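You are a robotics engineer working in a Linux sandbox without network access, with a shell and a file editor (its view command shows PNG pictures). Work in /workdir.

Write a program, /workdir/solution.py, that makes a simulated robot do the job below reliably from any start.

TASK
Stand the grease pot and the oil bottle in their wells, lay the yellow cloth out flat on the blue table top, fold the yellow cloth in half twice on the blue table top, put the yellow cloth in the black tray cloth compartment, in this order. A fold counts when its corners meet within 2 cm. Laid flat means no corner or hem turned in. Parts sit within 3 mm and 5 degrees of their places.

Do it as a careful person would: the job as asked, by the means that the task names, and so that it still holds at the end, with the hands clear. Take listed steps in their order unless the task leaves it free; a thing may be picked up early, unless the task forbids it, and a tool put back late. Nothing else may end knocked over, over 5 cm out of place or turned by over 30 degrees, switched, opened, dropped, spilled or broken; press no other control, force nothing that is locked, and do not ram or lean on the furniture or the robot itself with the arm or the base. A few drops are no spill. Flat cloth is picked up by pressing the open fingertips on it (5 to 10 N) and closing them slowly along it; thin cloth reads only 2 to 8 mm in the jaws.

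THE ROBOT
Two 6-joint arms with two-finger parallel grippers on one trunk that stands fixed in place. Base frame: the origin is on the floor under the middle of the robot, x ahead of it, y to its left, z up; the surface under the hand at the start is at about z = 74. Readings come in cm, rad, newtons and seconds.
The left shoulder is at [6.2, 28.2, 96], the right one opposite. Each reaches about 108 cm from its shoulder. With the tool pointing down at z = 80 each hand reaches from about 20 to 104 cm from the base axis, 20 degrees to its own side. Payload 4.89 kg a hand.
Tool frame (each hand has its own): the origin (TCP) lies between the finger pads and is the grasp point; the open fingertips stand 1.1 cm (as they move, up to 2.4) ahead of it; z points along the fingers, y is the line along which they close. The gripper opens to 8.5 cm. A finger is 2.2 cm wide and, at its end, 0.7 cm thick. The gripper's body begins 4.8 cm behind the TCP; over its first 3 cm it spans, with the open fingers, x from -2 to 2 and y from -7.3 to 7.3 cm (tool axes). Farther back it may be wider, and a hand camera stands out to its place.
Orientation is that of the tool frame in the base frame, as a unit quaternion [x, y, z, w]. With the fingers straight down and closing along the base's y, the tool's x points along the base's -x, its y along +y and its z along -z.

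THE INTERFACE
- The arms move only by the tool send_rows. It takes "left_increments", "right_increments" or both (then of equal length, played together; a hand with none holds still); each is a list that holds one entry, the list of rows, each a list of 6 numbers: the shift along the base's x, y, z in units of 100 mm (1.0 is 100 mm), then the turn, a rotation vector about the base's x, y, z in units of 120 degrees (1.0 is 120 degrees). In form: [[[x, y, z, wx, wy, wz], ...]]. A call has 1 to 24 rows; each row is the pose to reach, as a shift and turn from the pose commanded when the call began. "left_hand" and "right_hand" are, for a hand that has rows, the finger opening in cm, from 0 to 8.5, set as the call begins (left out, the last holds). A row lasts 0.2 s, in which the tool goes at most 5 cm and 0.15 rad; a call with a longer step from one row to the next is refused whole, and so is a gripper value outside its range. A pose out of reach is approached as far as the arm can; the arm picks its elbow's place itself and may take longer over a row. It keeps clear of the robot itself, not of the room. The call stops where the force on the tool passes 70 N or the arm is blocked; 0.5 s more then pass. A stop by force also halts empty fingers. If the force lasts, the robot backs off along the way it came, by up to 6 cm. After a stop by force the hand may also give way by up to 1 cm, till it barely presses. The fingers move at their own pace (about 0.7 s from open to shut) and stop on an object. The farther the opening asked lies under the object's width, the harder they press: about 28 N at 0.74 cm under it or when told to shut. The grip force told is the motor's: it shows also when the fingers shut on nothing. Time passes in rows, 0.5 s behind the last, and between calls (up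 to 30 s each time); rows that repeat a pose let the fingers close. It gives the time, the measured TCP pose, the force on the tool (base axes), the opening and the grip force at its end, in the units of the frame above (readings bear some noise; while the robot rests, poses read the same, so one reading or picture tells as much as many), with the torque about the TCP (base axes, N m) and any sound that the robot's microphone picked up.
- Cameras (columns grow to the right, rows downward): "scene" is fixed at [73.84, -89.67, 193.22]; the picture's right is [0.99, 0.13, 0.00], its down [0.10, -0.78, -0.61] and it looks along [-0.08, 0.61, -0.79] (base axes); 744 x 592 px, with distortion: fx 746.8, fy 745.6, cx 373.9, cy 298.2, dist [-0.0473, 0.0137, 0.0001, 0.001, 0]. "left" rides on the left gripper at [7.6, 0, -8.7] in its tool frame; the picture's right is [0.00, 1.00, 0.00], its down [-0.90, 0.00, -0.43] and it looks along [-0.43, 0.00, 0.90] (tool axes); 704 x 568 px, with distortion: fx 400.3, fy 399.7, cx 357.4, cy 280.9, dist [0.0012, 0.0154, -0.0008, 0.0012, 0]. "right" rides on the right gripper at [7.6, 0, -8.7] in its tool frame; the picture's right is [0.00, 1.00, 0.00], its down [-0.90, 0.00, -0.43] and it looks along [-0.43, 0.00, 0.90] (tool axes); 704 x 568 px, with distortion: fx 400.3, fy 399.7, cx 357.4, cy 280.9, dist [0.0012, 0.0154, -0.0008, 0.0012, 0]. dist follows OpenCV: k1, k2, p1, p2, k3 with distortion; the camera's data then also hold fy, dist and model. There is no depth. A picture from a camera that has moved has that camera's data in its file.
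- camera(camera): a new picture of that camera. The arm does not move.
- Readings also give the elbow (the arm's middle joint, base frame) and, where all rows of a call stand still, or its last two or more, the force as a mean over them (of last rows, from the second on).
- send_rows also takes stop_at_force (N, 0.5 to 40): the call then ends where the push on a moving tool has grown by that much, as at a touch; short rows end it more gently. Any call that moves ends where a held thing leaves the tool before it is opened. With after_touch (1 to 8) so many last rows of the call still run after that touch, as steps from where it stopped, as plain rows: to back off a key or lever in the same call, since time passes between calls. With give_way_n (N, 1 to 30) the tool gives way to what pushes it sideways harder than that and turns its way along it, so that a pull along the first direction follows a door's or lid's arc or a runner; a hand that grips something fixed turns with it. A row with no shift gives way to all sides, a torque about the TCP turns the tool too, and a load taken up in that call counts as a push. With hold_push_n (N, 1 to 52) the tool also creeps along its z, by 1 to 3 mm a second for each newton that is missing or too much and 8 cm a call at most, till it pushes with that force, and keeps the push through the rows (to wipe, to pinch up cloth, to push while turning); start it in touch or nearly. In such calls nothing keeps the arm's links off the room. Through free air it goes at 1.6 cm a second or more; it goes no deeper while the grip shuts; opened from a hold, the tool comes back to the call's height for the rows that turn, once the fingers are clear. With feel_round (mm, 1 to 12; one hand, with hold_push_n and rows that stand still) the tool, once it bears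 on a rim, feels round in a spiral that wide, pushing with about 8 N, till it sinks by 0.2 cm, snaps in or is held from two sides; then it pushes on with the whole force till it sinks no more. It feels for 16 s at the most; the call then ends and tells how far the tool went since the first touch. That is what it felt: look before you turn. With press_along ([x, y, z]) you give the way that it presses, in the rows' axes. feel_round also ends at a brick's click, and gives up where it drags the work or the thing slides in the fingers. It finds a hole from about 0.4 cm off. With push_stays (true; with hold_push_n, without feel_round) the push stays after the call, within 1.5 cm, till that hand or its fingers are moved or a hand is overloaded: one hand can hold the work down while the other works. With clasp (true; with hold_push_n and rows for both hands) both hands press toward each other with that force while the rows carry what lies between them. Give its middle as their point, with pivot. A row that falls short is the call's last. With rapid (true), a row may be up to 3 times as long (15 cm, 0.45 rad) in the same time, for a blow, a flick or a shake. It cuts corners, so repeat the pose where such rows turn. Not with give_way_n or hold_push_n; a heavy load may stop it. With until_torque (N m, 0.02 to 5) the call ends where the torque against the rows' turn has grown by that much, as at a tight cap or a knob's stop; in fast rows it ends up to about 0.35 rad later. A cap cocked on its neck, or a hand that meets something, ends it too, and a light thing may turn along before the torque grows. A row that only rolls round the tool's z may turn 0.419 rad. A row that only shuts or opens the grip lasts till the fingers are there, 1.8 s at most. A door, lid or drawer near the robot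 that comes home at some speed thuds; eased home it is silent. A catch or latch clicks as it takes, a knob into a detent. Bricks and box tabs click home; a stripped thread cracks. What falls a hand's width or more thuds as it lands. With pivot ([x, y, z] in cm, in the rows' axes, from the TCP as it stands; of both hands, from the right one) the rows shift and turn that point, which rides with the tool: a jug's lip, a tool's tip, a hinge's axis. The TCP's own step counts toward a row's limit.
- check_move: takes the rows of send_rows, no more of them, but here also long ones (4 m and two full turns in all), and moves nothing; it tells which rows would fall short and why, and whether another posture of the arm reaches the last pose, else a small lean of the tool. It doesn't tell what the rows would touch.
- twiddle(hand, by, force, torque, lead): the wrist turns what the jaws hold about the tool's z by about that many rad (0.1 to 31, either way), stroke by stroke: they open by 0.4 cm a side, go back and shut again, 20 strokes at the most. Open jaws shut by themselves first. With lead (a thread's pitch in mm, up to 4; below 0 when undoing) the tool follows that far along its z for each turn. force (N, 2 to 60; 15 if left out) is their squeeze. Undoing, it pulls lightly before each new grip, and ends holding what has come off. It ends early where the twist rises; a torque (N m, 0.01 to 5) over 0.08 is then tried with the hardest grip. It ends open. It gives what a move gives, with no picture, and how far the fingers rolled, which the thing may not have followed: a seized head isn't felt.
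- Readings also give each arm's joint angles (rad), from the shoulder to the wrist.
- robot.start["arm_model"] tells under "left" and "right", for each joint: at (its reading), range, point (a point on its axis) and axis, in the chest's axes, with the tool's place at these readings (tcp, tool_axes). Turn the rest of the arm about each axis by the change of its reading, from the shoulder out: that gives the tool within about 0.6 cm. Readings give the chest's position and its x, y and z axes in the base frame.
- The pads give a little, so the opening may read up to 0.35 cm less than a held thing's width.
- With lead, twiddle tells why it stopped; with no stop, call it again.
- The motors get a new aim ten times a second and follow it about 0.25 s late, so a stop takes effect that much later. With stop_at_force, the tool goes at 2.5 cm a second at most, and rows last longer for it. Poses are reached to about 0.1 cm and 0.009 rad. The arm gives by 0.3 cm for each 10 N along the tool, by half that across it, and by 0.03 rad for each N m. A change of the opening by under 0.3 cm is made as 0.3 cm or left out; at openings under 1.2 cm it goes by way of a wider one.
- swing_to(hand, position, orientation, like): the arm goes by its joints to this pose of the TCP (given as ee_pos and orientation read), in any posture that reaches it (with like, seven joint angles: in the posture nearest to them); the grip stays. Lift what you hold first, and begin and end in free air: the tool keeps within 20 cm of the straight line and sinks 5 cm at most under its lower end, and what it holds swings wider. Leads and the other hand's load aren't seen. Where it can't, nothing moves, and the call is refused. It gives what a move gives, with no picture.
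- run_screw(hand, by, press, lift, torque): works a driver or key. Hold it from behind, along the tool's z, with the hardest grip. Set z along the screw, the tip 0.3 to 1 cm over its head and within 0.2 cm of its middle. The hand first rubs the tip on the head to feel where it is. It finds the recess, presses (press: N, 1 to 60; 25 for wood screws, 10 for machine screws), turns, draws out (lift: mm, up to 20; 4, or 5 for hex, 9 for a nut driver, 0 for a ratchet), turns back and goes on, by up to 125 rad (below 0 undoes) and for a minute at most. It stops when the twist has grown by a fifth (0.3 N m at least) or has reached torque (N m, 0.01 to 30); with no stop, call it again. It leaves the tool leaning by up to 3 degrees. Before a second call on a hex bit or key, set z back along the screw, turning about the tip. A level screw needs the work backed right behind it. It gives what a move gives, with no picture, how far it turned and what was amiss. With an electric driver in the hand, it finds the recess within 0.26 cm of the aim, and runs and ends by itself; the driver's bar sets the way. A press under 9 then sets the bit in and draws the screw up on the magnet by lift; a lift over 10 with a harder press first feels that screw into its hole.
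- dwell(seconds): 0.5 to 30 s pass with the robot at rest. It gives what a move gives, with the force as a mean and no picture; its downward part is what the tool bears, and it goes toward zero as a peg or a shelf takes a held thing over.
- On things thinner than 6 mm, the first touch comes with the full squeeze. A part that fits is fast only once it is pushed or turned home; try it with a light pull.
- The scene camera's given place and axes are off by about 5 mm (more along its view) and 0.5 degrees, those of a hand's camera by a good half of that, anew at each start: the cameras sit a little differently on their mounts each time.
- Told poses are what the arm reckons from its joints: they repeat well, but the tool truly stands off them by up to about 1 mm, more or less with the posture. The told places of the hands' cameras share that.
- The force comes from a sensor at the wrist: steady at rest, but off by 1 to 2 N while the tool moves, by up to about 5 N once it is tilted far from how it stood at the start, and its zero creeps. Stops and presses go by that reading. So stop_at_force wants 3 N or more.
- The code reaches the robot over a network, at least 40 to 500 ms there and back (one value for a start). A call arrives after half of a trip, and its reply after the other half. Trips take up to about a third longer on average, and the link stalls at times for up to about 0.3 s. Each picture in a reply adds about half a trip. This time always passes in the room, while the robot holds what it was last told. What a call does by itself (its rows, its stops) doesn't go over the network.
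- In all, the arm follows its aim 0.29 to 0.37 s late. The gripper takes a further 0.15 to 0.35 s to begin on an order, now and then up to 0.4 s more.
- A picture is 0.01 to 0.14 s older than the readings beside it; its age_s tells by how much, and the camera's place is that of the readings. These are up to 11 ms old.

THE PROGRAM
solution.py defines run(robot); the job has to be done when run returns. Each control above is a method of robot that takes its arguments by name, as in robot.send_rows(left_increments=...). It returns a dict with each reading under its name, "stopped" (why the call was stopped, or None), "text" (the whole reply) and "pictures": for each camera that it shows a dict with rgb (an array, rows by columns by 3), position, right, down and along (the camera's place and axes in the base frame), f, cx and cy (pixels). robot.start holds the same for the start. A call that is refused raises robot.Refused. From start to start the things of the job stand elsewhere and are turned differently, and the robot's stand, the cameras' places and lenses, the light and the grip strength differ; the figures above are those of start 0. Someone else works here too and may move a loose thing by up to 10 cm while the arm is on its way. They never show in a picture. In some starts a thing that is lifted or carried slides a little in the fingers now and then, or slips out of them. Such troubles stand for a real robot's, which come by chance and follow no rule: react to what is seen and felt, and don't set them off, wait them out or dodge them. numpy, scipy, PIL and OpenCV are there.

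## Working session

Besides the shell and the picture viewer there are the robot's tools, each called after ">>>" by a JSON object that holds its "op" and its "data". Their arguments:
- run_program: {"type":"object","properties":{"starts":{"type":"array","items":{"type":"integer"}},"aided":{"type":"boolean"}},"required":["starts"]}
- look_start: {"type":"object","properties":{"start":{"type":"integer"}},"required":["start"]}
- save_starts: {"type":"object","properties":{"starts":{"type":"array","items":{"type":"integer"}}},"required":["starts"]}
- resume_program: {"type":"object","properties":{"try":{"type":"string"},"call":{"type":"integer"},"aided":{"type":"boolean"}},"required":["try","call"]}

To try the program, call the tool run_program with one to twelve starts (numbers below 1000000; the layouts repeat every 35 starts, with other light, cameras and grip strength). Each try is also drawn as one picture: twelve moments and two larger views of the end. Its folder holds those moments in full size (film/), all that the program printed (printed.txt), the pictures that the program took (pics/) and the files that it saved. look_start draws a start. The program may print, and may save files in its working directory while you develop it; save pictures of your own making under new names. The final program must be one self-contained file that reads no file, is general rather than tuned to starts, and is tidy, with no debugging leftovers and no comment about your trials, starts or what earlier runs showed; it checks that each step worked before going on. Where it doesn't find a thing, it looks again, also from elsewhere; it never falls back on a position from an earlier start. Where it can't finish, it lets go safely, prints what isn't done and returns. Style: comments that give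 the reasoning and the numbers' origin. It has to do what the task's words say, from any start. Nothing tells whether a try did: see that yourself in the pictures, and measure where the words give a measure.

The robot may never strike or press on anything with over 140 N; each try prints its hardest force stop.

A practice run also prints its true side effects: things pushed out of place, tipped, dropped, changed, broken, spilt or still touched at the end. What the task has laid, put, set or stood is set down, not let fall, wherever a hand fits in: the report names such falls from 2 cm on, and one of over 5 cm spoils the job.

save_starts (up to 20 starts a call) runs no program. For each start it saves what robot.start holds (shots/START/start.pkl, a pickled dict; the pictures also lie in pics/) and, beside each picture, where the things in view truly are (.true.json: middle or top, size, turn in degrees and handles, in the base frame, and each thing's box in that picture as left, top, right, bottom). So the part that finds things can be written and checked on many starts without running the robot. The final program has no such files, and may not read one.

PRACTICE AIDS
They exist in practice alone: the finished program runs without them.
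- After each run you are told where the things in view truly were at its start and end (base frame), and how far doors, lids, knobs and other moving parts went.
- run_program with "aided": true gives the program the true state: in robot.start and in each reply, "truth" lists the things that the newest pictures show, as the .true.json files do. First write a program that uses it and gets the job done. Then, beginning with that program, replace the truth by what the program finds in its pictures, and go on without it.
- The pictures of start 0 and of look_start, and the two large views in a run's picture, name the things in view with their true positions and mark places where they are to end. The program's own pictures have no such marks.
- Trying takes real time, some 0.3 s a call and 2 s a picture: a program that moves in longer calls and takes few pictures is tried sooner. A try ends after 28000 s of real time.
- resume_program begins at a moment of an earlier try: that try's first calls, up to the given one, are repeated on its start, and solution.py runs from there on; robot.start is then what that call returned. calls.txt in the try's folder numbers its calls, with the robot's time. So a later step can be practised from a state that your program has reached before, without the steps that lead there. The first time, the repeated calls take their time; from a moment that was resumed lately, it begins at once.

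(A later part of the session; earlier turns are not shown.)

```bash
cd /workdir; cat dev/b_vision.py dev/c_bench.py
```

```text
# ---------------------------------------------------------------------------
# Seeing. All measuring is done with the hands' cameras, in top views: pictures
# redrawn as they fall on a level plane of known height.
# ---------------------------------------------------------------------------

TABLE_Z = 74.0
CAMERA_AT = np.array([7.6, 0.0, -8.7])  # tool frame
SIGHT = unit([-0.21, 0.0, 0.98])        # middle of the picture's part above the fingers


def viewpoint(hand, xy, height, yaw=0.0):
    """A pose from which the hand's camera, so high over the table, looks at xy."""
    target = np.append(xy, TABLE_Z)
    outwards = unit(target[:2] - ARM_FOOT[:2] * [1, SIDE[hand]])
    for angle in np.arange(0, 0.9, 0.05):
        p = pose((0, 0), 0, yaw, angle * outwards)
        tool = axes_of(p)
        ray = tool @ SIGHT
        p[:3] = target + ray * height / ray[2] - tool @ CAMERA_AT + TIP * tool[:, 2]
        if Arm(hand, p).stretch <= LONGEST - 1:
            break
    return p


class Shot:
    """A hand camera's picture with its geometry."""

    def __init__(self, picture, hand_pose, gap, mount):
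        self.rgb = np.asarray(picture["rgb"], np.uint8)
        self.told_axes = np.array([picture["right"], picture["down"], picture["along"]], float)
        self.told_place = np.array(picture["position"], float)
        self.lens = np.array([[picture["f"], 0, picture["cx"]], [0, picture["fy"], picture["cy"]], [0, 0, 1]])
        self.distortion = np.array(picture["dist"], float)
        self.remount(mount)
        self.free = self.past_fingers(hand_pose, gap)

    def remount(self, mount):
        """Allows for the camera's true seat: a shift and a turn in its own axes."""
        self.place = self.told_place + mount[:3] @ self.told_axes
        self.axes = cv2.Rodrigues(mount[3:])[0] @ self.told_axes

    def pixels(self, points):
        x, y, depth = np.moveaxis((np.asarray(points) - self.place) @ self.axes.T, -1, 0)
        x, y = (np.clip(v / np.maximum(depth, 1e-3), -3, 3) for v in (x, y))
        k1, k2, p1, p2, k3 = self.distortion
        r2 = x * x + y * y
        swell = 1 + r2 * (k1 + r2 * (k2 + r2 * k3))
        bent = np.stack([x * swell + 2 * p1 * x * y + p2 * (r2 + 2 * x * x),
                         y * swell + 2 * p2 * x * y + p1 * (r2 + 2 * y * y)], axis=-1)
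        return bent * self.lens.diagonal()[:2] + self.lens[:2, 2]

    def on_level(self, pixels, z):
        """Where the pixels' rays meet the height z."""
        flat = cv2.undistortPoints(np.asarray(pixels, float).reshape(-1, 1, 2), self.lens, self.distortion)[:, 0]
        rays = np.column_stack([flat, np.ones(len(flat))]) @ self.axes
        return (self.place + rays * ((z - self.place[2]) / rays[:, 2:]))[:, :2]

    def past_fingers(self, hand_pose, gap):
        """The pixels that the hand itself does not cover, from slightly generous boxes round its parts."""
        inner = gap / 2 - 0.3
        parts = [[(x, y, z) for x in (-3.9, 3.9) for y in (-4.5, 4.5) for z in (-6.0, -8)]]
        for side in (-1, 1):
            parts.append([(x, side * y, z) for x in (-1.4, 1.4) for y in (inner, inner + 1.8) for z in (2.6 - gap / 7, -3)])
            parts.append([(x, side * y, z) for x in (-2.0, 2.0) for y, z in
                          ((inner, -2.4), (inner + 2.2, -2.0), (7.2, -6), (2.0, -6))])
        free = np.ones(self.rgb.shape[:2], np.uint8)
        for corners in parts:
            outline = self.pixels(tcp_of(hand_pose) + np.array(corners) @ axes_of(hand_pose).T)
            cv2.fillConvexPoly(free, cv2.convexHull(outline.astype(np.int32)), 0)
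        return free


class TopView:
    """A square of a shot as it falls on the height z; rows run along x, columns along y."""

    def __init__(self, shot, middle, size, z, scale):
        self.shot, self.scale = shot, scale
        self.origin = np.asarray(middle, float) - size / 2
        steps = np.arange(int(size * scale)) / scale
        x, y = np.meshgrid(self.origin[0] + steps, self.origin[1] + steps, indexing="ij")
        where = shot.pixels(np.dstack([x, y, np.full(x.shape, z)])).astype(np.float32)
        smooth = cv2.GaussianBlur(shot.rgb.astype(np.float32) / 255, (0, 0), 0.7)
        self.rgb = cv2.remap(smooth, where, None, cv2.INTER_LINEAR, borderMode=cv2.BORDER_REPLICATE)
        self.seen = cv2.remap(shot.free, where, None, cv2.INTER_NEAREST) > 0
        self.hue, self.colour, self.light = cv2.split(cv2.cvtColor(self.rgb, cv2.COLOR_RGB2HSV))
        self.x, self.y = x, y

    def hued(self, low, high, colour, light=0.12):
        """The places whose hue lies from low to high degrees, at this saturation or more."""
        return self.seen & ((self.hue - low) % 360 < high - low) & (self.colour > colour) & (self.light > light)

    def within(self, low, high):
        return (self.x > low[0]) & (self.x < high[0]) & (self.y > low[1]) & (self.y < high[1])

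    def patches(self, mask, least, join=0.0):
        """The patches of mask of at least this area, largest first; gaps narrower than join are bridged."""
        mask = mask.astype(np.uint8)
        if join:
            mask = cv2.morphologyEx(mask, cv2.MORPH_CLOSE, disc(join / 2 * self.scale))
        hidden = cv2.dilate((~self.seen).astype(np.uint8), disc(2), borderValue=1)
        found = [Patch(self.origin + c[:, 0, ::-1] / self.scale, not hidden[c[:, 0, 1], c[:, 0, 0]].any())
                 for c in cv2.findContours(mask, cv2.RETR_EXTERNAL, cv2.CHAIN_APPROX_NONE)[0]
                 if cv2.contourArea(c) >= least * self.scale**2]
        return sorted(found, key=lambda patch: -patch.area)


def disc(radius):
    return cv2.getStructuringElement(cv2.MORPH_ELLIPSE, (2 * int(radius) + 1,) * 2)


class Patch:
    """An outline on the level of a top view; whole tells that none of it is out of sight."""

    def __init__(self, outline, whole=True):
        self.outline, self.whole = np.asarray(outline, float), whole
        self.points = self.outline.astype(np.float32)
        moments = cv2.moments(self.points)
        self.area = moments["m00"]
        self.middle = np.array([moments["m10"], moments["m01"]]) / max(self.area, 1e-9)
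        self.box = cv2.boxPoints(cv2.minAreaRect(self.points)).astype(float)
        self.width, self.length = sorted(dist(self.box[1], corner) for corner in self.box[[0, 2]])

    def depth_of(self, xy):
        """How far inside the outline xy lies."""
        return cv2.pointPolygonTest(self.points, (float(xy[0]), float(xy[1])), True)


# ---------------------------------------------------------------------------
# The bench: the blue top, the tray on it, and how the cameras truly sit.
# The tray's measures were taken from top views; x runs from its wells to its
# cloth compartment, and the origin is the middle of its CLOTH label.
# ---------------------------------------------------------------------------

TOP_SIZE = np.array([69.0, 72.4])
TRAY_FLOOR, TRAY_RIM = TABLE_Z + 0.4, TABLE_Z + 3.0
TRAY_LOW, TRAY_HIGH = np.array([-17.7, -10.75]), np.array([11.3, 10.75])
COMPARTMENT = np.array([21.6, 20.6])
LABEL_SIZES = {"CLOTH": (7.1, 2.1), "GREASE": (4.4, 1.4)}
GREASE_LABEL = np.array([-14.35, 7.62])


def labels_in(shot, near, size=44):
    """The middles of the tray's CLOTH and GREASE labels, if the shot shows both in full."""
    view = TopView(shot, near, size, TRAY_FLOOR, 16)
    ground = cv2.morphologyEx(cv2.blur(view.light, (5, 5)), cv2.MORPH_OPEN, np.ones((53, 53), np.uint8))
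    white = view.seen & (view.colour < 0.3) & (view.light > 1.6 * ground)
    slips = [p for p in view.patches(white, 3, join=0.3) if p.whole]
    like = [[p.box.mean(0) for p in slips if abs(p.length - length) < 0.35 and abs(p.width - width) < 0.3]
            for length, width in LABEL_SIZES.values()]
    for pair in itertools.product(*like):
        if abs(dist(*pair) - np.linalg.norm(GREASE_LABEL)) < 0.5:
            return np.array(pair)
    return None


class Tray:
    def __init__(self, origin, turn):
        self.origin, self.turn = origin, turn
        self.axes = np.array([towards(turn), left_of(towards(turn))])

    @classmethod
    def from_labels(cls, labels):
        """The GREASE label, next to the wells, gives the place; both give the turn."""
        turn = wrap(heading(labels[1] - labels[0]) - heading(GREASE_LABEL))
        return cls(labels[1] - cls(np.zeros(2), turn).point(GREASE_LABEL), turn)

    def point(self, xy):
        return self.origin + np.asarray(xy) @ self.axes

    def clearance(self, xy):
        """How far outside the tray the points xy lie."""
        local = (np.asarray(xy) - self.origin) @ self.axes.T
        return np.max(np.maximum(TRAY_LOW - local, local - TRAY_HIGH), axis=-1)


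def fit_mounts(sightings):
    """Each camera's true seat, the tray, and the worst misfit, from (hand, shot, labels) taken from several sides.

    A seat is off by about 0.25 cm and 0.005 rad (robot data); an arm by 0.05 cm.
    """
    pixels = [shot.pixels(np.column_stack([labels, [TRAY_FLOOR] * 2])) for _, shot, labels in sightings]
    usual = np.tile([0.25, 0.25, 0.45, 0.005, 0.005, 0.005], 2)

    def unpack(guess):
        return dict(zip(HANDS, (guess[:12] * usual).reshape(2, 6))), Tray(guess[12:14], guess[14])

    def misfit(guess):
        (mounts, tray), errors = unpack(guess), [guess[:12]]
        for (hand, shot, _), seen in zip(sightings, pixels):
            shot.remount(mounts[hand])
            errors.append((shot.on_level(seen, TRAY_FLOOR) - tray.point([(0, 0), GREASE_LABEL])).ravel() / 0.05)
        return np.concatenate(errors)

    first = Tray.from_labels(sightings[0][2])
    best = least_squares(misfit, np.r_[np.zeros(12), first.origin, first.turn], loss="soft_l1").x
    return *unpack(best), np.abs(misfit(best)[12:]).max() * 0.05


def blue_top_in(shots):
    """The blue top's least and greatest x and y, and the middle of the dark tray on it; None if not all is seen."""
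    views = [TopView(shot, (70, -10), 130, TABLE_Z, 4) for shot in shots]
    blue_votes = dark_votes = 0
    for view in views:
        # Against the top's own colourfulness, since a camera's cast can tint greys blue.
        bluish, chroma = view.hued(185, 230, 0.1), view.colour * view.light
        least = 0.35 * np.percentile(chroma[bluish], 80) if bluish.any() else 1
        blue_votes = blue_votes + (bluish & (chroma > least))
        dark_votes = dark_votes + (view.seen & (chroma < least))
    blue, dark = (votes > np.sum([view.seen for view in views], axis=0) / 2.5 for votes in (blue_votes, dark_votes))
    tops = view.patches(cv2.morphologyEx(blue.astype(np.uint8), cv2.MORPH_OPEN, np.ones((11, 11), np.uint8)), 1500)
    if not tops:
        return None
    low, high = tops[0].outline.min(0), tops[0].outline.max(0)
    if np.abs(high - low - TOP_SIZE).max() > 3:
        return None
    trays = view.patches(cv2.morphologyEx((dark & view.within(low, high)).astype(np.uint8), cv2.MORPH_OPEN, disc(6)), 300)
    return (low, high, trays[0].middle) if trays else None


# Out of the other arm's way and of its camera's sight.
PARK = {hand: pose((35, 52 * SIDE[hand]), TABLE_Z + 38, 0.3 * SIDE[hand]) for hand in HANDS}
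TRAVEL_Z = TABLE_Z + 12  # over the tallest thing on the top, the bottle in its well


def other(hand):
    return HANDS[hand == "left"]


class Bench:
    """What the robot knows of the room, and the moves through free air that depend on it."""

    def __init__(self, body):
        self.body = body
        self.mounts = {hand: np.zeros(6) for hand in HANDS}
        self.low = self.high = self.tray = None
        self.posts = {}  # upright things by name: (xy, radius, top)

    def room(self, hand, p, gap=None, but=None):
        """The least gap between an arm at pose p and the room; with gap, its fingers count too."""
        balls = Arm(hand, p).balls()
        least = min(np.min(self.high[0] - balls[:, 0] - balls[:, 3]), np.min(balls[:, 2] - balls[:, 3] - TABLE_Z))
        if gap is not None:
            balls = np.vstack([balls, fingers_at(p, gap)])
        blocks = [(np.linalg.norm(balls[:, :2] - xy, axis=1) - radius, top)
                  for name, (xy, radius, top) in self.posts.items() if name != but]
        for aside, top in blocks + [(self.tray.clearance(balls[:, :2]), TRAY_RIM)]:
            least = min(least, np.min(np.hypot(np.maximum(aside, 0), np.maximum(balls[:, 2] - top, 0)) - balls[:, 3]))
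        return float(least)

    def ways_to(self, goals):
        """Each hand's poses up, across and down to its goal, and the least gap between the arms on the way."""
        ways = {}
        for hand in HANDS:
            now = self.body.at(hand)
            ends = [raised(p, max(TRAVEL_Z - p[2], 0)) for p in (now, goals.get(hand, now))]
            across = [within_reach(hand, p) for p in between(*ends, 8)[:-1]]
            ways[hand] = [ends[0], *across, ends[1], goals[hand]] if hand in goals else [now] * 10
        return {hand: ways[hand] for hand in goals}, min(map(clearance, ways["left"], ways["right"]))

    def travel(self, goals, jaws=None):
        """Takes empty hands to their goals. Where the arms would meet, they first go aside."""
        if self.ways_to(goals)[1] < 1.5:
            for hand in sorted(HANDS, key=lambda hand: hand in goals):
                if hand not in goals or self.ways_to(goals)[1] < 1.5:
                    self.body.follow(self.ways_to({hand: PARK[hand]})[0])
        if not self.body.follow(self.ways_to(goals)[0], jaws=jaws) and not self.body.move(goals, 2, jaws):
            raise Trouble("an arm is held up on its way")

    def shoot(self, hand):
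        return Shot(self.body.picture(hand), self.body.at(hand), self.body.gap(hand), self.mounts[hand])

    def look(self, hand, xy, height, yaw=0.0):
        self.travel({hand: viewpoint(hand, xy, height, yaw), other(hand): PARK[other(hand)]}, {hand: OPEN})
        return self.shoot(hand)

    def nearer(self, xy):
        return min(HANDS, key=lambda hand: dist(xy, ARM_FOOT[:2] * [1, SIDE[hand]]))

    def survey(self):
        """Finds the blue top from high up, with more views till all of it is seen; gives the tray's rough middle."""
        shots = []
        for x, spread in ((48, 24), (62, 24), (40, 36), (70, 36)):
            self.travel({hand: viewpoint(hand, (x, spread * SIDE[hand] - 6), 62) for hand in HANDS}, dict.fromkeys(HANDS, OPEN))
            shots += [self.shoot(hand) for hand in HANDS]
            found = blue_top_in(shots)
            if found:
                self.low, self.high, tray_middle = found
                return tray_middle
        raise Trouble("the blue top with the tray is not to be seen")

    def calibrate(self):
        """Fits the cameras' seats to the tray's labels, seen from several sides and heights."""
        for _ in range(3):
            near, sightings = self.survey(), []
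            for hand in HANDS:
                bearing = Arm(hand, pose(near, TRAVEL_Z)).bearing
                for turn, height in ((-1.9, 34), (-0.8, 46), (0.0, 30), (0.9, 42), (1.9, 32)):
                    shot = self.look(hand, near, height, bearing + turn)
                    labels = labels_in(shot, near)
                    if labels is not None:
                        near = labels.mean(0)
                        sightings.append((hand, shot, labels))
            if all(sum(seen[0] == hand for seen in sightings) >= 3 for hand in HANDS):
                mounts, tray, worst = fit_mounts(sightings)
                log('CALIB', len(sightings), tray.origin.round(2), round(tray.turn, 3), round(worst, 2), self.low.round(1), self.high.round(1))  # DEV
                if worst < 0.25:  # else the tray was moved meanwhile
                    self.mounts, self.tray = mounts, tray
                    return
        raise Trouble("the tray's labels are not to be made out")

    def find_tray(self, hand, yaw=0.0):
        """Measures the tray anew, since it stands loose; gives the shot."""
        near = self.tray.point(GREASE_LABEL / 2)
        for height, turn in ((30, 0), (42, 0), (48, 1.0), (48, -1.0)):
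            shot = self.look(hand, near, height, turn or yaw)
            labels = labels_in(shot, near)
            if labels is not None:
                self.tray = Tray.from_labels(labels)
                return shot
            if height == 42:
                near = self.survey()
        raise Trouble("the tray's labels are not to be made out")
```

```bash
cd /workdir; cat dev/d_parts.py dev/e_cloth.py
```

```text
# ---------------------------------------------------------------------------
# The grease pot and the oil bottle. Both are round, so each is found by the
# coloured mark on its top (lid, nozzle) and may be gripped from any side.
# ---------------------------------------------------------------------------

class Part(NamedTuple):
    name: str
    width: float
    height: float
    mark: tuple        # hue from, hue to, least saturation, least brightness
    mark_height: float
    mark_width: float
    well: tuple        # in the tray's frame


POT = Part("grease pot", 4.2, 5.4, (95, 165, 0.17, 0.15), 5.0, 4.25, (-14.35, 1.78))
BOTTLE = Part("oil bottle", 3.0, 8.4, (340, 374, 0.45, 0.12), 6.85, 1.5, (-14.35, -4.02))
PARTS = (POT, BOTTLE)
WELL_DEPTH = 1.9
HOLD_HEIGHT = 3.0  # fingertips over a part's foot: they clear the tray's 2.6 cm walls


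def part_in(bench, shot, part, near, size):
    """Where the shot shows the part upright, or None."""
    found = []
    for floor in (TABLE_Z, TRAY_FLOOR):
        view = TopView(shot, near, size, floor + part.mark_height, min(500 / size, 25))
        mask = view.hued(*part.mark) & view.within(bench.low, bench.high)
        for mark in view.patches(mask, 0.5 * part.mark_width**2):
            on_tray = bench.tray.clearance(mark.middle) < 0
            if mark.whole and abs(mark.width - part.mark_width) < 0.5 and on_tray == (floor == TRAY_FLOOR):
                found.append(mark)
    if not found:
        return None
    xy = max(found, key=lambda mark: mark.area).middle
    bench.posts[part.name] = xy, part.width / 2, TRAY_FLOOR + part.height
    return xy


def find_parts(bench):
    """Both parts' places, from one view over the blue top after another."""
    places, middle = {}, (bench.low + bench.high) / 2
    for offset, yaw in (((0, 18), 0), ((-14, 20), 0), ((14, 14), 0.5), ((0, -14), 0), ((-12, 0), -0.8), ((14, -12), 0)):
        shot = bench.look(bench.nearer(middle + offset), middle + offset, 52, yaw)
        for part in PARTS:
            xy = part_in(bench, shot, part, middle + offset, 80)
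            if xy is not None:
                places.setdefault(part, xy)
        if len(places) == len(PARTS):
            break
    return places


def foot_of(bench, xy):
    return TRAY_FLOOR if bench.tray.clearance(xy) < 0 else TABLE_Z


def grip_at(xy, floor, yaw, lean):
    """The pose that holds an upright part standing at xy.

    The fingers lean only about the line along which they close, so the pads
    stay upright; their middle, 1.2 cm behind the tips, lies on the part's axis.
    """
    way = towards(yaw)
    return pose(xy + 1.2 * np.sin(lean) * way, floor + HOLD_HEIGHT + 1.1 * abs(np.sin(lean)), yaw, lean * way)


def carry_way(bench, hand, part, pick, place):
    """The lowest way from pick to over the well that clears everything, or None: a short fall if the part slips."""
    for lift in (4.2, 6.6, 9.8):  # over the tray, the pot, the bottle
        ends = [raised(pick, lift), raised(place, pick[2] + lift - place[2])]
        way = [ends[0], *between(*ends, 12)]
        for k, p in enumerate(way):
            p[4:] = (pick[4:] @ towards(pick[3])) * towards(p[3])  # keeps the part upright
        low_posts = [(xy, radius) for name, (xy, radius, top) in bench.posts.items()
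                     if name != part.name and top > TABLE_Z + lift - 0.5]
        if all(Arm(hand, p).fits and bench.room(hand, p, part.width, part.name) > 0.8
               and all(dist(p[:2], xy) > radius + part.width / 2 + 1.2 for xy, radius in low_posts) for p in way):
            return way
    return None


def plan_carry(bench, part, xy):
    """The hand, the yaws at the part and at the well, and the lean, with the most room and the least lean."""
    well, plans = bench.tray.point(part.well), []
    for hand, quarter, lean in itertools.product(HANDS, (-1, 1), np.arange(-0.6, 0.61, 0.1)):
        yaw_in = bench.tray.turn + quarter * np.pi / 2  # jaws across the row of wells
        place = grip_at(well, TRAY_FLOOR, yaw_in, lean)
        if not Arm(hand, place).fits or bench.room(hand, place, part.width + 0.8, part.name) < 0.4:
            continue
        for yaw in np.arange(-2.4, 2.41, 0.3):
            pick = grip_at(xy, foot_of(bench, xy), yaw, lean)
            if Arm(hand, pick).fits and Arm(hand, pick).stretch < LONGEST - 1.5:
                room = bench.room(hand, pick, part.width + 2.4, part.name)
                cost = 8 * abs(lean) + 0.3 * abs(yaw - yaw_in) + Arm(hand, pick).stretch / 40 - min(room, 2.5)
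                if room > 0.2:
                    plans.append((cost, hand, yaw, yaw_in, lean, pick, place))
    for _, hand, yaw, yaw_in, lean, pick, place in sorted(plans, key=lambda plan: plan[0]):
        if carry_way(bench, hand, part, pick, place):
            return hand, yaw, yaw_in, lean
    raise Trouble(f"the {part.name} cannot be reached")


def holds(body, hand, part):
    return body.squeeze(hand) > 5 and abs(body.gap(hand) - part.width) < 0.5


def let_go(body, hand, part):
    body.set_jaws({hand: part.width + 0.9})
    body.move({hand: raised(body.at(hand), part.height - HOLD_HEIGHT + 2)}, speed=1.5)


def pick_up(bench, hand, part, xy, yaw, lean):
    """Grips the part; gives the pose, or None if the part is not (or no longer) there."""
    body = bench.body
    xy = part_in(bench, bench.look(hand, xy, 24, yaw), part, xy, 24)
    if xy is None:
        return None
    pick = grip_at(xy, foot_of(bench, xy), yaw, lean)
    over = raised(pick, part.height - HOLD_HEIGHT + 1.5)
    if not Arm(hand, pick).fits or bench.room(hand, pick, part.width + 2.4, part.name) < 0:
        return None
    bench.travel({hand: over})
    body.set_jaws({hand: part.width + 2.4})
    still = part_in(bench, bench.shoot(hand), part, xy, 12)
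    log('PART', part.name, xy.round(2), still, TRUTH.get(part.name, {}).get('centre'))  # DEV
    if still is None or dist(still, xy) > 0.7:
        return None
    if body.move({hand: pick}, speed=0.5, stop_at_force=5):
        body.set_jaws({hand: part.width - 0.5})  # a firm grip that does not squeeze the bottle out
        if holds(body, hand, part):
            return pick
    body.set_jaws({hand: part.width + 2.4})
    body.move({hand: over}, speed=1.5)
    return None


def lower_into_well(body, hand, place):
    """Lowers the held part till it touches. On the well's rim it tries again in a ring round the aim."""
    offsets = [np.zeros(2)] + [radius * towards(k * np.pi / 3) for radius in (0.17, 0.33) for k in (0, 3, 1, 4, 2, 5)]
    for offset in offsets:
        aim = place + [*offset, 0, 0, 0, 0]
        body.move({hand: raised(aim, max(body.at(hand)[2] - aim[2], 0) + 0.3)}, speed=1)
        body.move({hand: raised(aim, -0.5)}, speed=0.3, stop_at_force=4)
        log('LOWER', offset.round(2), round(body.at(hand)[2] - place[2], 2))  # DEV
        if body.at(hand)[2] - place[2] < WELL_DEPTH - 0.5:
            return True
    return False


def stand_in_well(bench, part):
    body = bench.body
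    for _ in range(6):
        xy = find_parts(bench).get(part)
        if xy is None:
            raise Trouble(f"the {part.name} is not to be seen upright on the blue top")
        hand, yaw, yaw_in, lean = plan_carry(bench, part, xy)
        log('PLAN', part.name, hand, np.round([yaw, yaw_in, lean], 2), xy.round(1))  # DEV
        # Seen by the same hand, turned as at the well, so that the camera's last errors cancel.
        bench.find_tray(hand, yaw_in)
        pick = pick_up(bench, hand, part, xy, yaw, lean)
        if pick is None:
            continue
        place = grip_at(bench.tray.point(part.well), TRAY_FLOOR, yaw_in, lean)
        way = carry_way(bench, hand, part, pick, place)
        if way and body.move({hand: way[0]}, speed=1.5) and body.follow({hand: way[1:]}, speed=3) and holds(body, hand, part):
            body.picture(hand, 'carried')  # DEV
            if not lower_into_well(body, hand, place):
                body.follow({hand: way[::-1]}, speed=3)
                body.move({hand: raised(pick, -0.5)}, speed=0.5, stop_at_force=4)
        elif holds(body, hand, part):
            body.move({hand: raised(body.at(hand), -12)}, speed=0.5, stop_at_force=4)
        let_go(body, hand, part)
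        if in_well(bench, hand, part, yaw_in):
            return
    raise Trouble(f"the {part.name} does not go into its well")


def in_well(bench, hand, part, yaw=0.0):
    shot = bench.find_tray(hand, yaw)
    well = bench.tray.point(part.well)
    xy = part_in(bench, shot, part, well, 16)
    log('INWELL', part.name, None if xy is None else (xy - well).round(2), well.round(2), TRUTH.get(part.name, {}).get('centre'))  # DEV
    return xy is not None and dist(xy, well) < 0.45


# ---------------------------------------------------------------------------
# Laying the cloth out. It is taken by two corners, hung up taut, and drawn
# down onto the table towards the robot. Where a grip was no true corner, the
# cloth still opens further and shows more corners for the next round.
# ---------------------------------------------------------------------------

CLOTH_SIDE = 31.3  # as it lies, from top views
CLOTH_Z = TABLE_Z + 0.15
YELLOW = (33, 68, 0.33, 0.15)
EMPTY = 0.09  # shut jaws read under this; one layer reads 0.12 or more


def cloth_in(bench, shot, near, size=70, z=CLOTH_Z):
    """The cloth's outline in the shot, or None. The bounds keep the cork top and the bottle out."""
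    view = TopView(shot, near, size, z, 10)
    mask = view.hued(*YELLOW) & view.within(bench.low - 4, bench.high - [0, 1.5])
    patches = view.patches(cv2.morphologyEx(mask.astype(np.uint8), cv2.MORPH_OPEN, disc(1)), 60, join=0.4)
    return patches[0] if patches else None


def find_cloth(bench, near, height=44, z=CLOTH_Z):
    """The cloth's whole outline, seen from nearly straight above."""
    middle = (bench.low + bench.high) / 2
    elsewhere = [middle + offset for offset in ((0, -10), (-12, 15), (15, 10), (0, -25))]
    for attempt in range(7):
        shot = bench.look(bench.nearer(near), near, height)
        cloth = cloth_in(bench, shot, near, 90 if attempt else 70, z)
        if cloth is not None and cloth.whole and dist(cloth.middle, near) < 8:
            return cloth
        if cloth is None:
            near, height = elsewhere[attempt % len(elsewhere)], 58
        else:
            near, height = cloth.box.mean(0), height if cloth.whole else min(height + 7, 62)
    raise Trouble("the cloth is not to be seen in full")


def lies_as_seen(bench, hand, cloth, xy):
    """Whether the hand's camera shows the cloth round xy where the outline has it."""
    view = TopView(bench.shoot(hand), xy, 30, CLOTH_Z, 4)
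    expected = np.zeros(view.seen.shape, np.uint8)
    cv2.fillPoly(expected, [np.round((cloth.outline - view.origin) * view.scale)[:, ::-1].astype(np.int32)], 1)
    deep = cv2.erode(expected, disc(0.9 * view.scale)) > 0
    return np.sum(deep & view.hued(185, 230, 0.1)) < 4 * view.scale**2


def evenly(outline, step=0.1):
    """The outline, anticlockwise, in equal steps."""
    ring = outline if cv2.contourArea(outline.astype(np.float32), True) > 0 else outline[::-1]
    ring = np.mean([np.roll(ring, k, axis=0) for k in (-1, 0, 1)], axis=0)
    ring = np.vstack([ring, ring[:1]])
    along = np.r_[0, np.cumsum(np.linalg.norm(np.diff(ring, axis=0), axis=1))]
    marks = np.arange(0, along[-1], step)
    return np.column_stack([np.interp(marks, along, column) for column in ring.T])


def line_through(points):
    """A point on the best line, its direction (from the first point to the last), and the scatter."""
    middle = points.mean(0)
    _, spreads, axes = np.linalg.svd(points - middle, full_matrices=False)
    return middle, axes[0] * np.sign(axes[0] @ (points[-1] - points[0])), spreads[1] / np.sqrt(len(points))


def crossing(a, b):
    """Where two lines from line_through meet."""
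    return a[0] + a[1] * ((b[0] - a[0]) @ left_of(b[1])) / (a[1] @ left_of(b[1]))


class Corner(NamedTuple):
    tip: np.ndarray
    inwards: np.ndarray
    doubt: float  # about 1 for a true corner lying flat, 5 or more for a fold


def corners_of(cloth):
    """The outline's pointed places. A true corner has straight hems at right angles and a sharp tip."""
    ring = evenly(cloth.outline)
    back, ahead = (np.roll(ring, k, axis=0) - ring for k in (20, -20))
    angles = (np.arctan2(back[:, 1], back[:, 0]) - np.arctan2(ahead[:, 1], ahead[:, 0])) % (2 * np.pi)
    corners = []
    for k in np.flatnonzero(angles < 2.45):
        if angles[k] > np.take(angles, range(k - 18, k + 19), mode="wrap").min():
            continue
        hems = [line_through(np.take(ring, k + way * np.arange(5, 36), axis=0, mode="wrap")) for way in (-1, 1)]
        angle = np.arccos(np.clip(hems[0][1] @ hems[1][1], -1, 1))
        blunt = dist(crossing(*hems), ring[k]) if 0.3 < angle < 2.7 else 1.5
        doubt = np.linalg.norm([(angle - np.pi / 2) / 0.14, blunt / 0.22, hems[0][2] / 0.06, hems[1][2] / 0.06])
        corners.append(Corner(ring[k], unit(unit(back[k]) + unit(ahead[k])), float(doubt)))
    # Any bulge will do where no corner can be had.
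    for k in np.flatnonzero(angles < 3.1):
        if all(dist(ring[k], corner.tip) > 4 for corner in corners):
            corners.append(Corner(ring[k], unit(left_of(ahead[k] - back[k])), 12.0))
    return sorted(corners, key=lambda corner: corner.doubt)


def quadrangle(patch):
    """The corners of the four straight sides that fit the outline, and how far it falls short of each corner and side."""
    ring, sides, dents = evenly(patch.outline), [], []
    box = patch.box if cv2.contourArea(patch.box.astype(np.float32), True) > 0 else patch.box[::-1]
    marks = [np.argmin(np.linalg.norm(ring - corner, axis=1)) for corner in box]
    for a, b in zip(marks, np.roll(marks, -1)):
        points = np.take(ring, np.arange(a, a + max((b - a) % len(ring), 10)), axis=0, mode="wrap")
        sides.append(line_through(points[len(points) // 12:-len(points) // 12]))
        dents.append(np.abs((points - sides[-1][0]) @ left_of(sides[-1][1]))[len(points) // 12:-len(points) // 12].max())
    corners = np.array([crossing(sides[k - 1], sides[k]) for k in range(4)])
    return corners, np.array([max(-patch.depth_of(corner), 0) for corner in corners]), np.array(dents)


def lies_flat(cloth):
    if cloth.area < 0.93 * CLOTH_SIDE**2:
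        return False
    corners, missing, dents = quadrangle(cloth)
    sides = np.linalg.norm(corners - np.roll(corners, 1, axis=0), axis=1)
    log('QUAD', round(cloth.area), sides.round(1), missing.round(1), dents.round(1), corners.round(1).tolist())  # DEV
    return missing.max() < 1.1 and dents.max() < 0.8 and sides.min() > CLOTH_SIDE - 1.5


def closing_along(direction, prefer):
    """The yaw nearest to prefer at which the jaws close along direction."""
    return prefer + wrap(heading(direction) - np.pi / 2 - prefer, np.pi)


def tips_short(gap):
    """How far open fingertips stand behind shut ones; the fingers swing on 5.7 cm links."""
    return 5.7 - np.sqrt(5.7**2 - max(gap / 2 - 0.5, 0)**2)


def on_table(hand, xy, yaw):
    """A pinching pose; to reach far it leans only so that both fingertips still touch."""
    p = within_reach(hand, pose(xy, TABLE_Z, yaw), towards(yaw), most=0.5)
    lean = np.linalg.norm(p[4:])
    return raised(p, 1.1 * np.sin(lean))


def press_on(body, grips, gap, push):
    """Sets the open fingertips down and presses with push newtons."""
    lows = {hand: raised(p, -tips_short(gap)) for hand, p in grips.items()}
    body.move({hand: raised(p, 1.5) for hand, p in lows.items()}, speed=3)
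    body.move({hand: raised(p, -1) for hand, p in lows.items()}, speed=0.5, stop_at_force=4)
    body.stay(list(grips), 2, hold_push_n=push)


def hover(bench, cloth, grips, gap):
    """Takes the hands over their grips; tells whether the cloth still lies there."""
    bench.travel({hand: raised(p, 10) for hand, p in grips.items()}, dict.fromkeys(grips, gap))
    return all(lies_as_seen(bench, hand, cloth, p[:2]) for hand, p in grips.items())


def pinch(body, grips, gap):
    """Pinches a ridge out of the cloth with each hand; if one comes up empty, all let go."""
    press_on(body, grips, gap, 6)
    body.set_jaws(dict.fromkeys(grips, 0))
    log('PINCH', [body.gap(hand) for hand in grips])  # DEV
    if all(body.gap(hand) > EMPTY for hand in grips):
        return True
    body.set_jaws(dict.fromkeys(grips, gap))
    return False


def passable(bench, ways, margin=1.0):
    """Whether the hands' poses are all in reach and clear of the room and of each other."""
    return (all(Arm(hand, p).fits and bench.room(hand, p) > margin for hand, way in ways.items() for p in way)
            and (len(ways) == 1 or min(map(clearance, ways["left"], ways["right"])) > margin))


class Lay:
    """The way by which two grips hang the cloth up and lay it down, with the hands abreast."""

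    HEIGHT = 36  # the hanging cloth is just off the table
    DRAW = 38    # a little more than the cloth's length, so that its far hem is dragged straight

    def __init__(self, bench, cloth, corners, styles):
        """styles gives for each hand the half turns of its wrist, and how far its jaws are askew to the corner."""
        # Nearer in than 44 cm the wrists crowd each other; the knuckles need 9 cm to the wall.
        self.far = min(max(bench.low[0] + 4, 44) + self.DRAW, bench.high[0] - 9)
        self.near = self.far - self.DRAW
        self.tray_side = bench.tray.point([TRAY_LOW, (TRAY_HIGH[0], TRAY_LOW[1])])[:, 1].min()
        across = unit(corners[0].tip - corners[1].tip)
        inwards = left_of(across) * np.sign(left_of(across) @ (cloth.middle - corners[0].tip))
        self.turn = wrap(np.pi / 2 - heading(across))
        self.grips, self.yaws = {}, {}
        for hand, corner, (half_turns, skew) in zip(HANDS, corners, styles):
            yaw = closing_along(corner.inwards, half_turns * np.pi)
            self.grips[hand] = on_table(hand, corner.tip + (1.2 if corner.doubt < 4 else 1.7) * corner.inwards, yaw + skew)
            # In the air the pinched ridges are turned to lie along the line between the hands.
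            self.yaws[hand] = yaw + wrap(heading(inwards) - heading(corner.inwards)) + self.turn
        self.width = dist(*(p[:2] for p in self.grips.values()))
        self.cost = abs(self.turn) + 2 * sum(abs(skew) for _, skew in styles) + sum(
            0.3 * abs(p[3] - Arm(hand, p).bearing) + 0.5 * abs(self.yaws[hand] + SIDE[hand] * np.pi / 2)
            + 3 * np.linalg.norm(p[4:]) for hand, p in self.grips.items())

    def middle_y(self, width):
        """The fold that follows needs some room between the cloth and the tray."""
        return self.tray_side - max(22.75, width / 2 + 5)

    def abreast(self, width, stations):
        """Both hands' poses at these (x, height), so far apart."""
        return {hand: [within_reach(hand, pose((x, self.middle_y(width) + SIDE[hand] * width / 2), TABLE_Z + z, self.yaws[hand]))
                       for x, z in stations] for hand in HANDS}

    def up(self):
        start = np.mean([p[:2] for p in self.grips.values()], axis=0)
        end, ways = np.array([self.far - 8, self.middle_y(self.width)]), {hand: [] for hand in HANDS}
        for share in np.linspace(0, 1, 9)[1:]:
            turned = np.clip((share - 0.25) / 0.75, 0, 1)
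            across = towards(np.pi / 2 - self.turn * (1 - turned)) * (self.width / 2 - min(1, 4 * share))
            for hand, grip in self.grips.items():
                ways[hand].append(within_reach(hand, pose(
                    start + turned * (end - start) + SIDE[hand] * across, TABLE_Z + self.HEIGHT * min(1, 1.6 * share),
                    grip[3] + turned * (self.yaws[hand] - grip[3]))))
        return ways

    def down(self, width):
        return self.abreast(width, [(self.far, 33), (self.far - 5, 27), ((self.far + self.near) / 2, 15.5),
                                    (self.near + 6, 4), (self.near, 0.6)])

    def possible(self, bench):
        return (all(bench.room(hand, p, 3) > 0.1 and Arm(hand, p).fits for hand, p in self.grips.items())
                and clearance(*self.grips.values()) > 1 and passable(bench, self.down(29)) and passable(bench, self.up()))


def plan_lay(bench, cloth, tried):
    """The lay by the likeliest pair of neighbouring corners that the hands can take. tried holds pairs of places."""
    pairs = []
    for a, b in itertools.combinations(corners_of(cloth)[:14], 2):
        span = dist(a.tip, b.tip)
        again = sum(all(min(dist(corner.tip, xy) for xy in places) < 3.5 for corner in (a, b)) for places in tried)
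        if span > 12:
            doubt = np.log(max(a.doubt, 1.5) * max(b.doubt, 1.5))
            pairs.append((doubt - min(span, 31) / 20 + 2 * (span > CLOTH_SIDE + 1.5) + 1.2 * again, a, b))
    for cost, a, b in sorted(pairs, key=lambda pair: pair[0]):
        styles = list(itertools.product((-1, 0, 1), (-0.5, 0, 0.5)))
        lays = [Lay(bench, cloth, order, both) for order in ((a, b), (b, a)) for both in itertools.product(styles, repeat=2)]
        for lay in sorted(lays, key=lambda lay: lay.cost):
            if lay.possible(bench):
                log('PAIR', round(cost, 2), [(c.tip.round(1).tolist(), round(c.doubt, 1), nearest_own(c.tip)) for c in (a, b)], round(lay.turn, 1))  # DEV
                return lay
    return None


def spread(body, lay):
    """Hangs the pinched cloth up, draws it taut and lays it down; gives the places where it was let go."""
    body.follow(lay.up(), speed=3)
    body.follow(lay.abreast(44, [(lay.far - 8, lay.HEIGHT)]), speed=0.5, stop_at_force=4)
    width = dist(*(body.at(hand)[:2] for hand in HANDS)) - 0.8  # slack, so that the hem is not stretched
    log('TAUT', round(width + 0.8, 1), [body.gap(hand) for hand in HANDS])  # DEV
    down = lay.down(width)
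    body.move({hand: way[0] for hand, way in down.items()}, speed=2)
    body.follow({hand: way[1:] for hand, way in down.items()}, speed=2.5)
    ends = {hand: body.at(hand) for hand in HANDS}
    body.set_jaws(dict.fromkeys(HANDS, 3))
    body.move({hand: raised(p, 6) for hand, p in ends.items()})
    # The pinched ridges stay standing unless they are patted down.
    body.move({hand: raised(p, 2.4) for hand, p in ends.items()}, jaws=dict.fromkeys(HANDS, 0))
    body.move({hand: raised(p, -1.1) for hand, p in ends.items()}, speed=0.5, stop_at_force=4)
    body.move({hand: raised(p, 6) for hand, p in ends.items()})
    return [p[:2] for p in ends.values()]


def lay_flat(bench, near):
    """Lays the cloth out; gives its outline."""
    tried = []
    for _ in range(12):
        cloth = find_cloth(bench, near)
        log('CLOTH', round(cloth.area), cloth_truth(), [(round(c.doubt, 1), nearest_own(c.tip)) for c in corners_of(cloth) if c.doubt != 12])  # DEV
        near = cloth.middle
        if lies_flat(cloth):
            return cloth
        lay = plan_lay(bench, cloth, tried)
        if lay is None:
            raise Trouble("no two corners of the cloth can be reached")
        if not hover(bench, cloth, lay.grips, 3):
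            continue
        if pinch(bench.body, lay.grips, 3):
            tried = [spread(bench.body, lay)]
            near = np.mean(tried[0], axis=0) + [14, 0]
        else:
            tried.append([p[:2] for p in lay.grips.values()])
    raise Trouble("the cloth does not come to lie flat")
```

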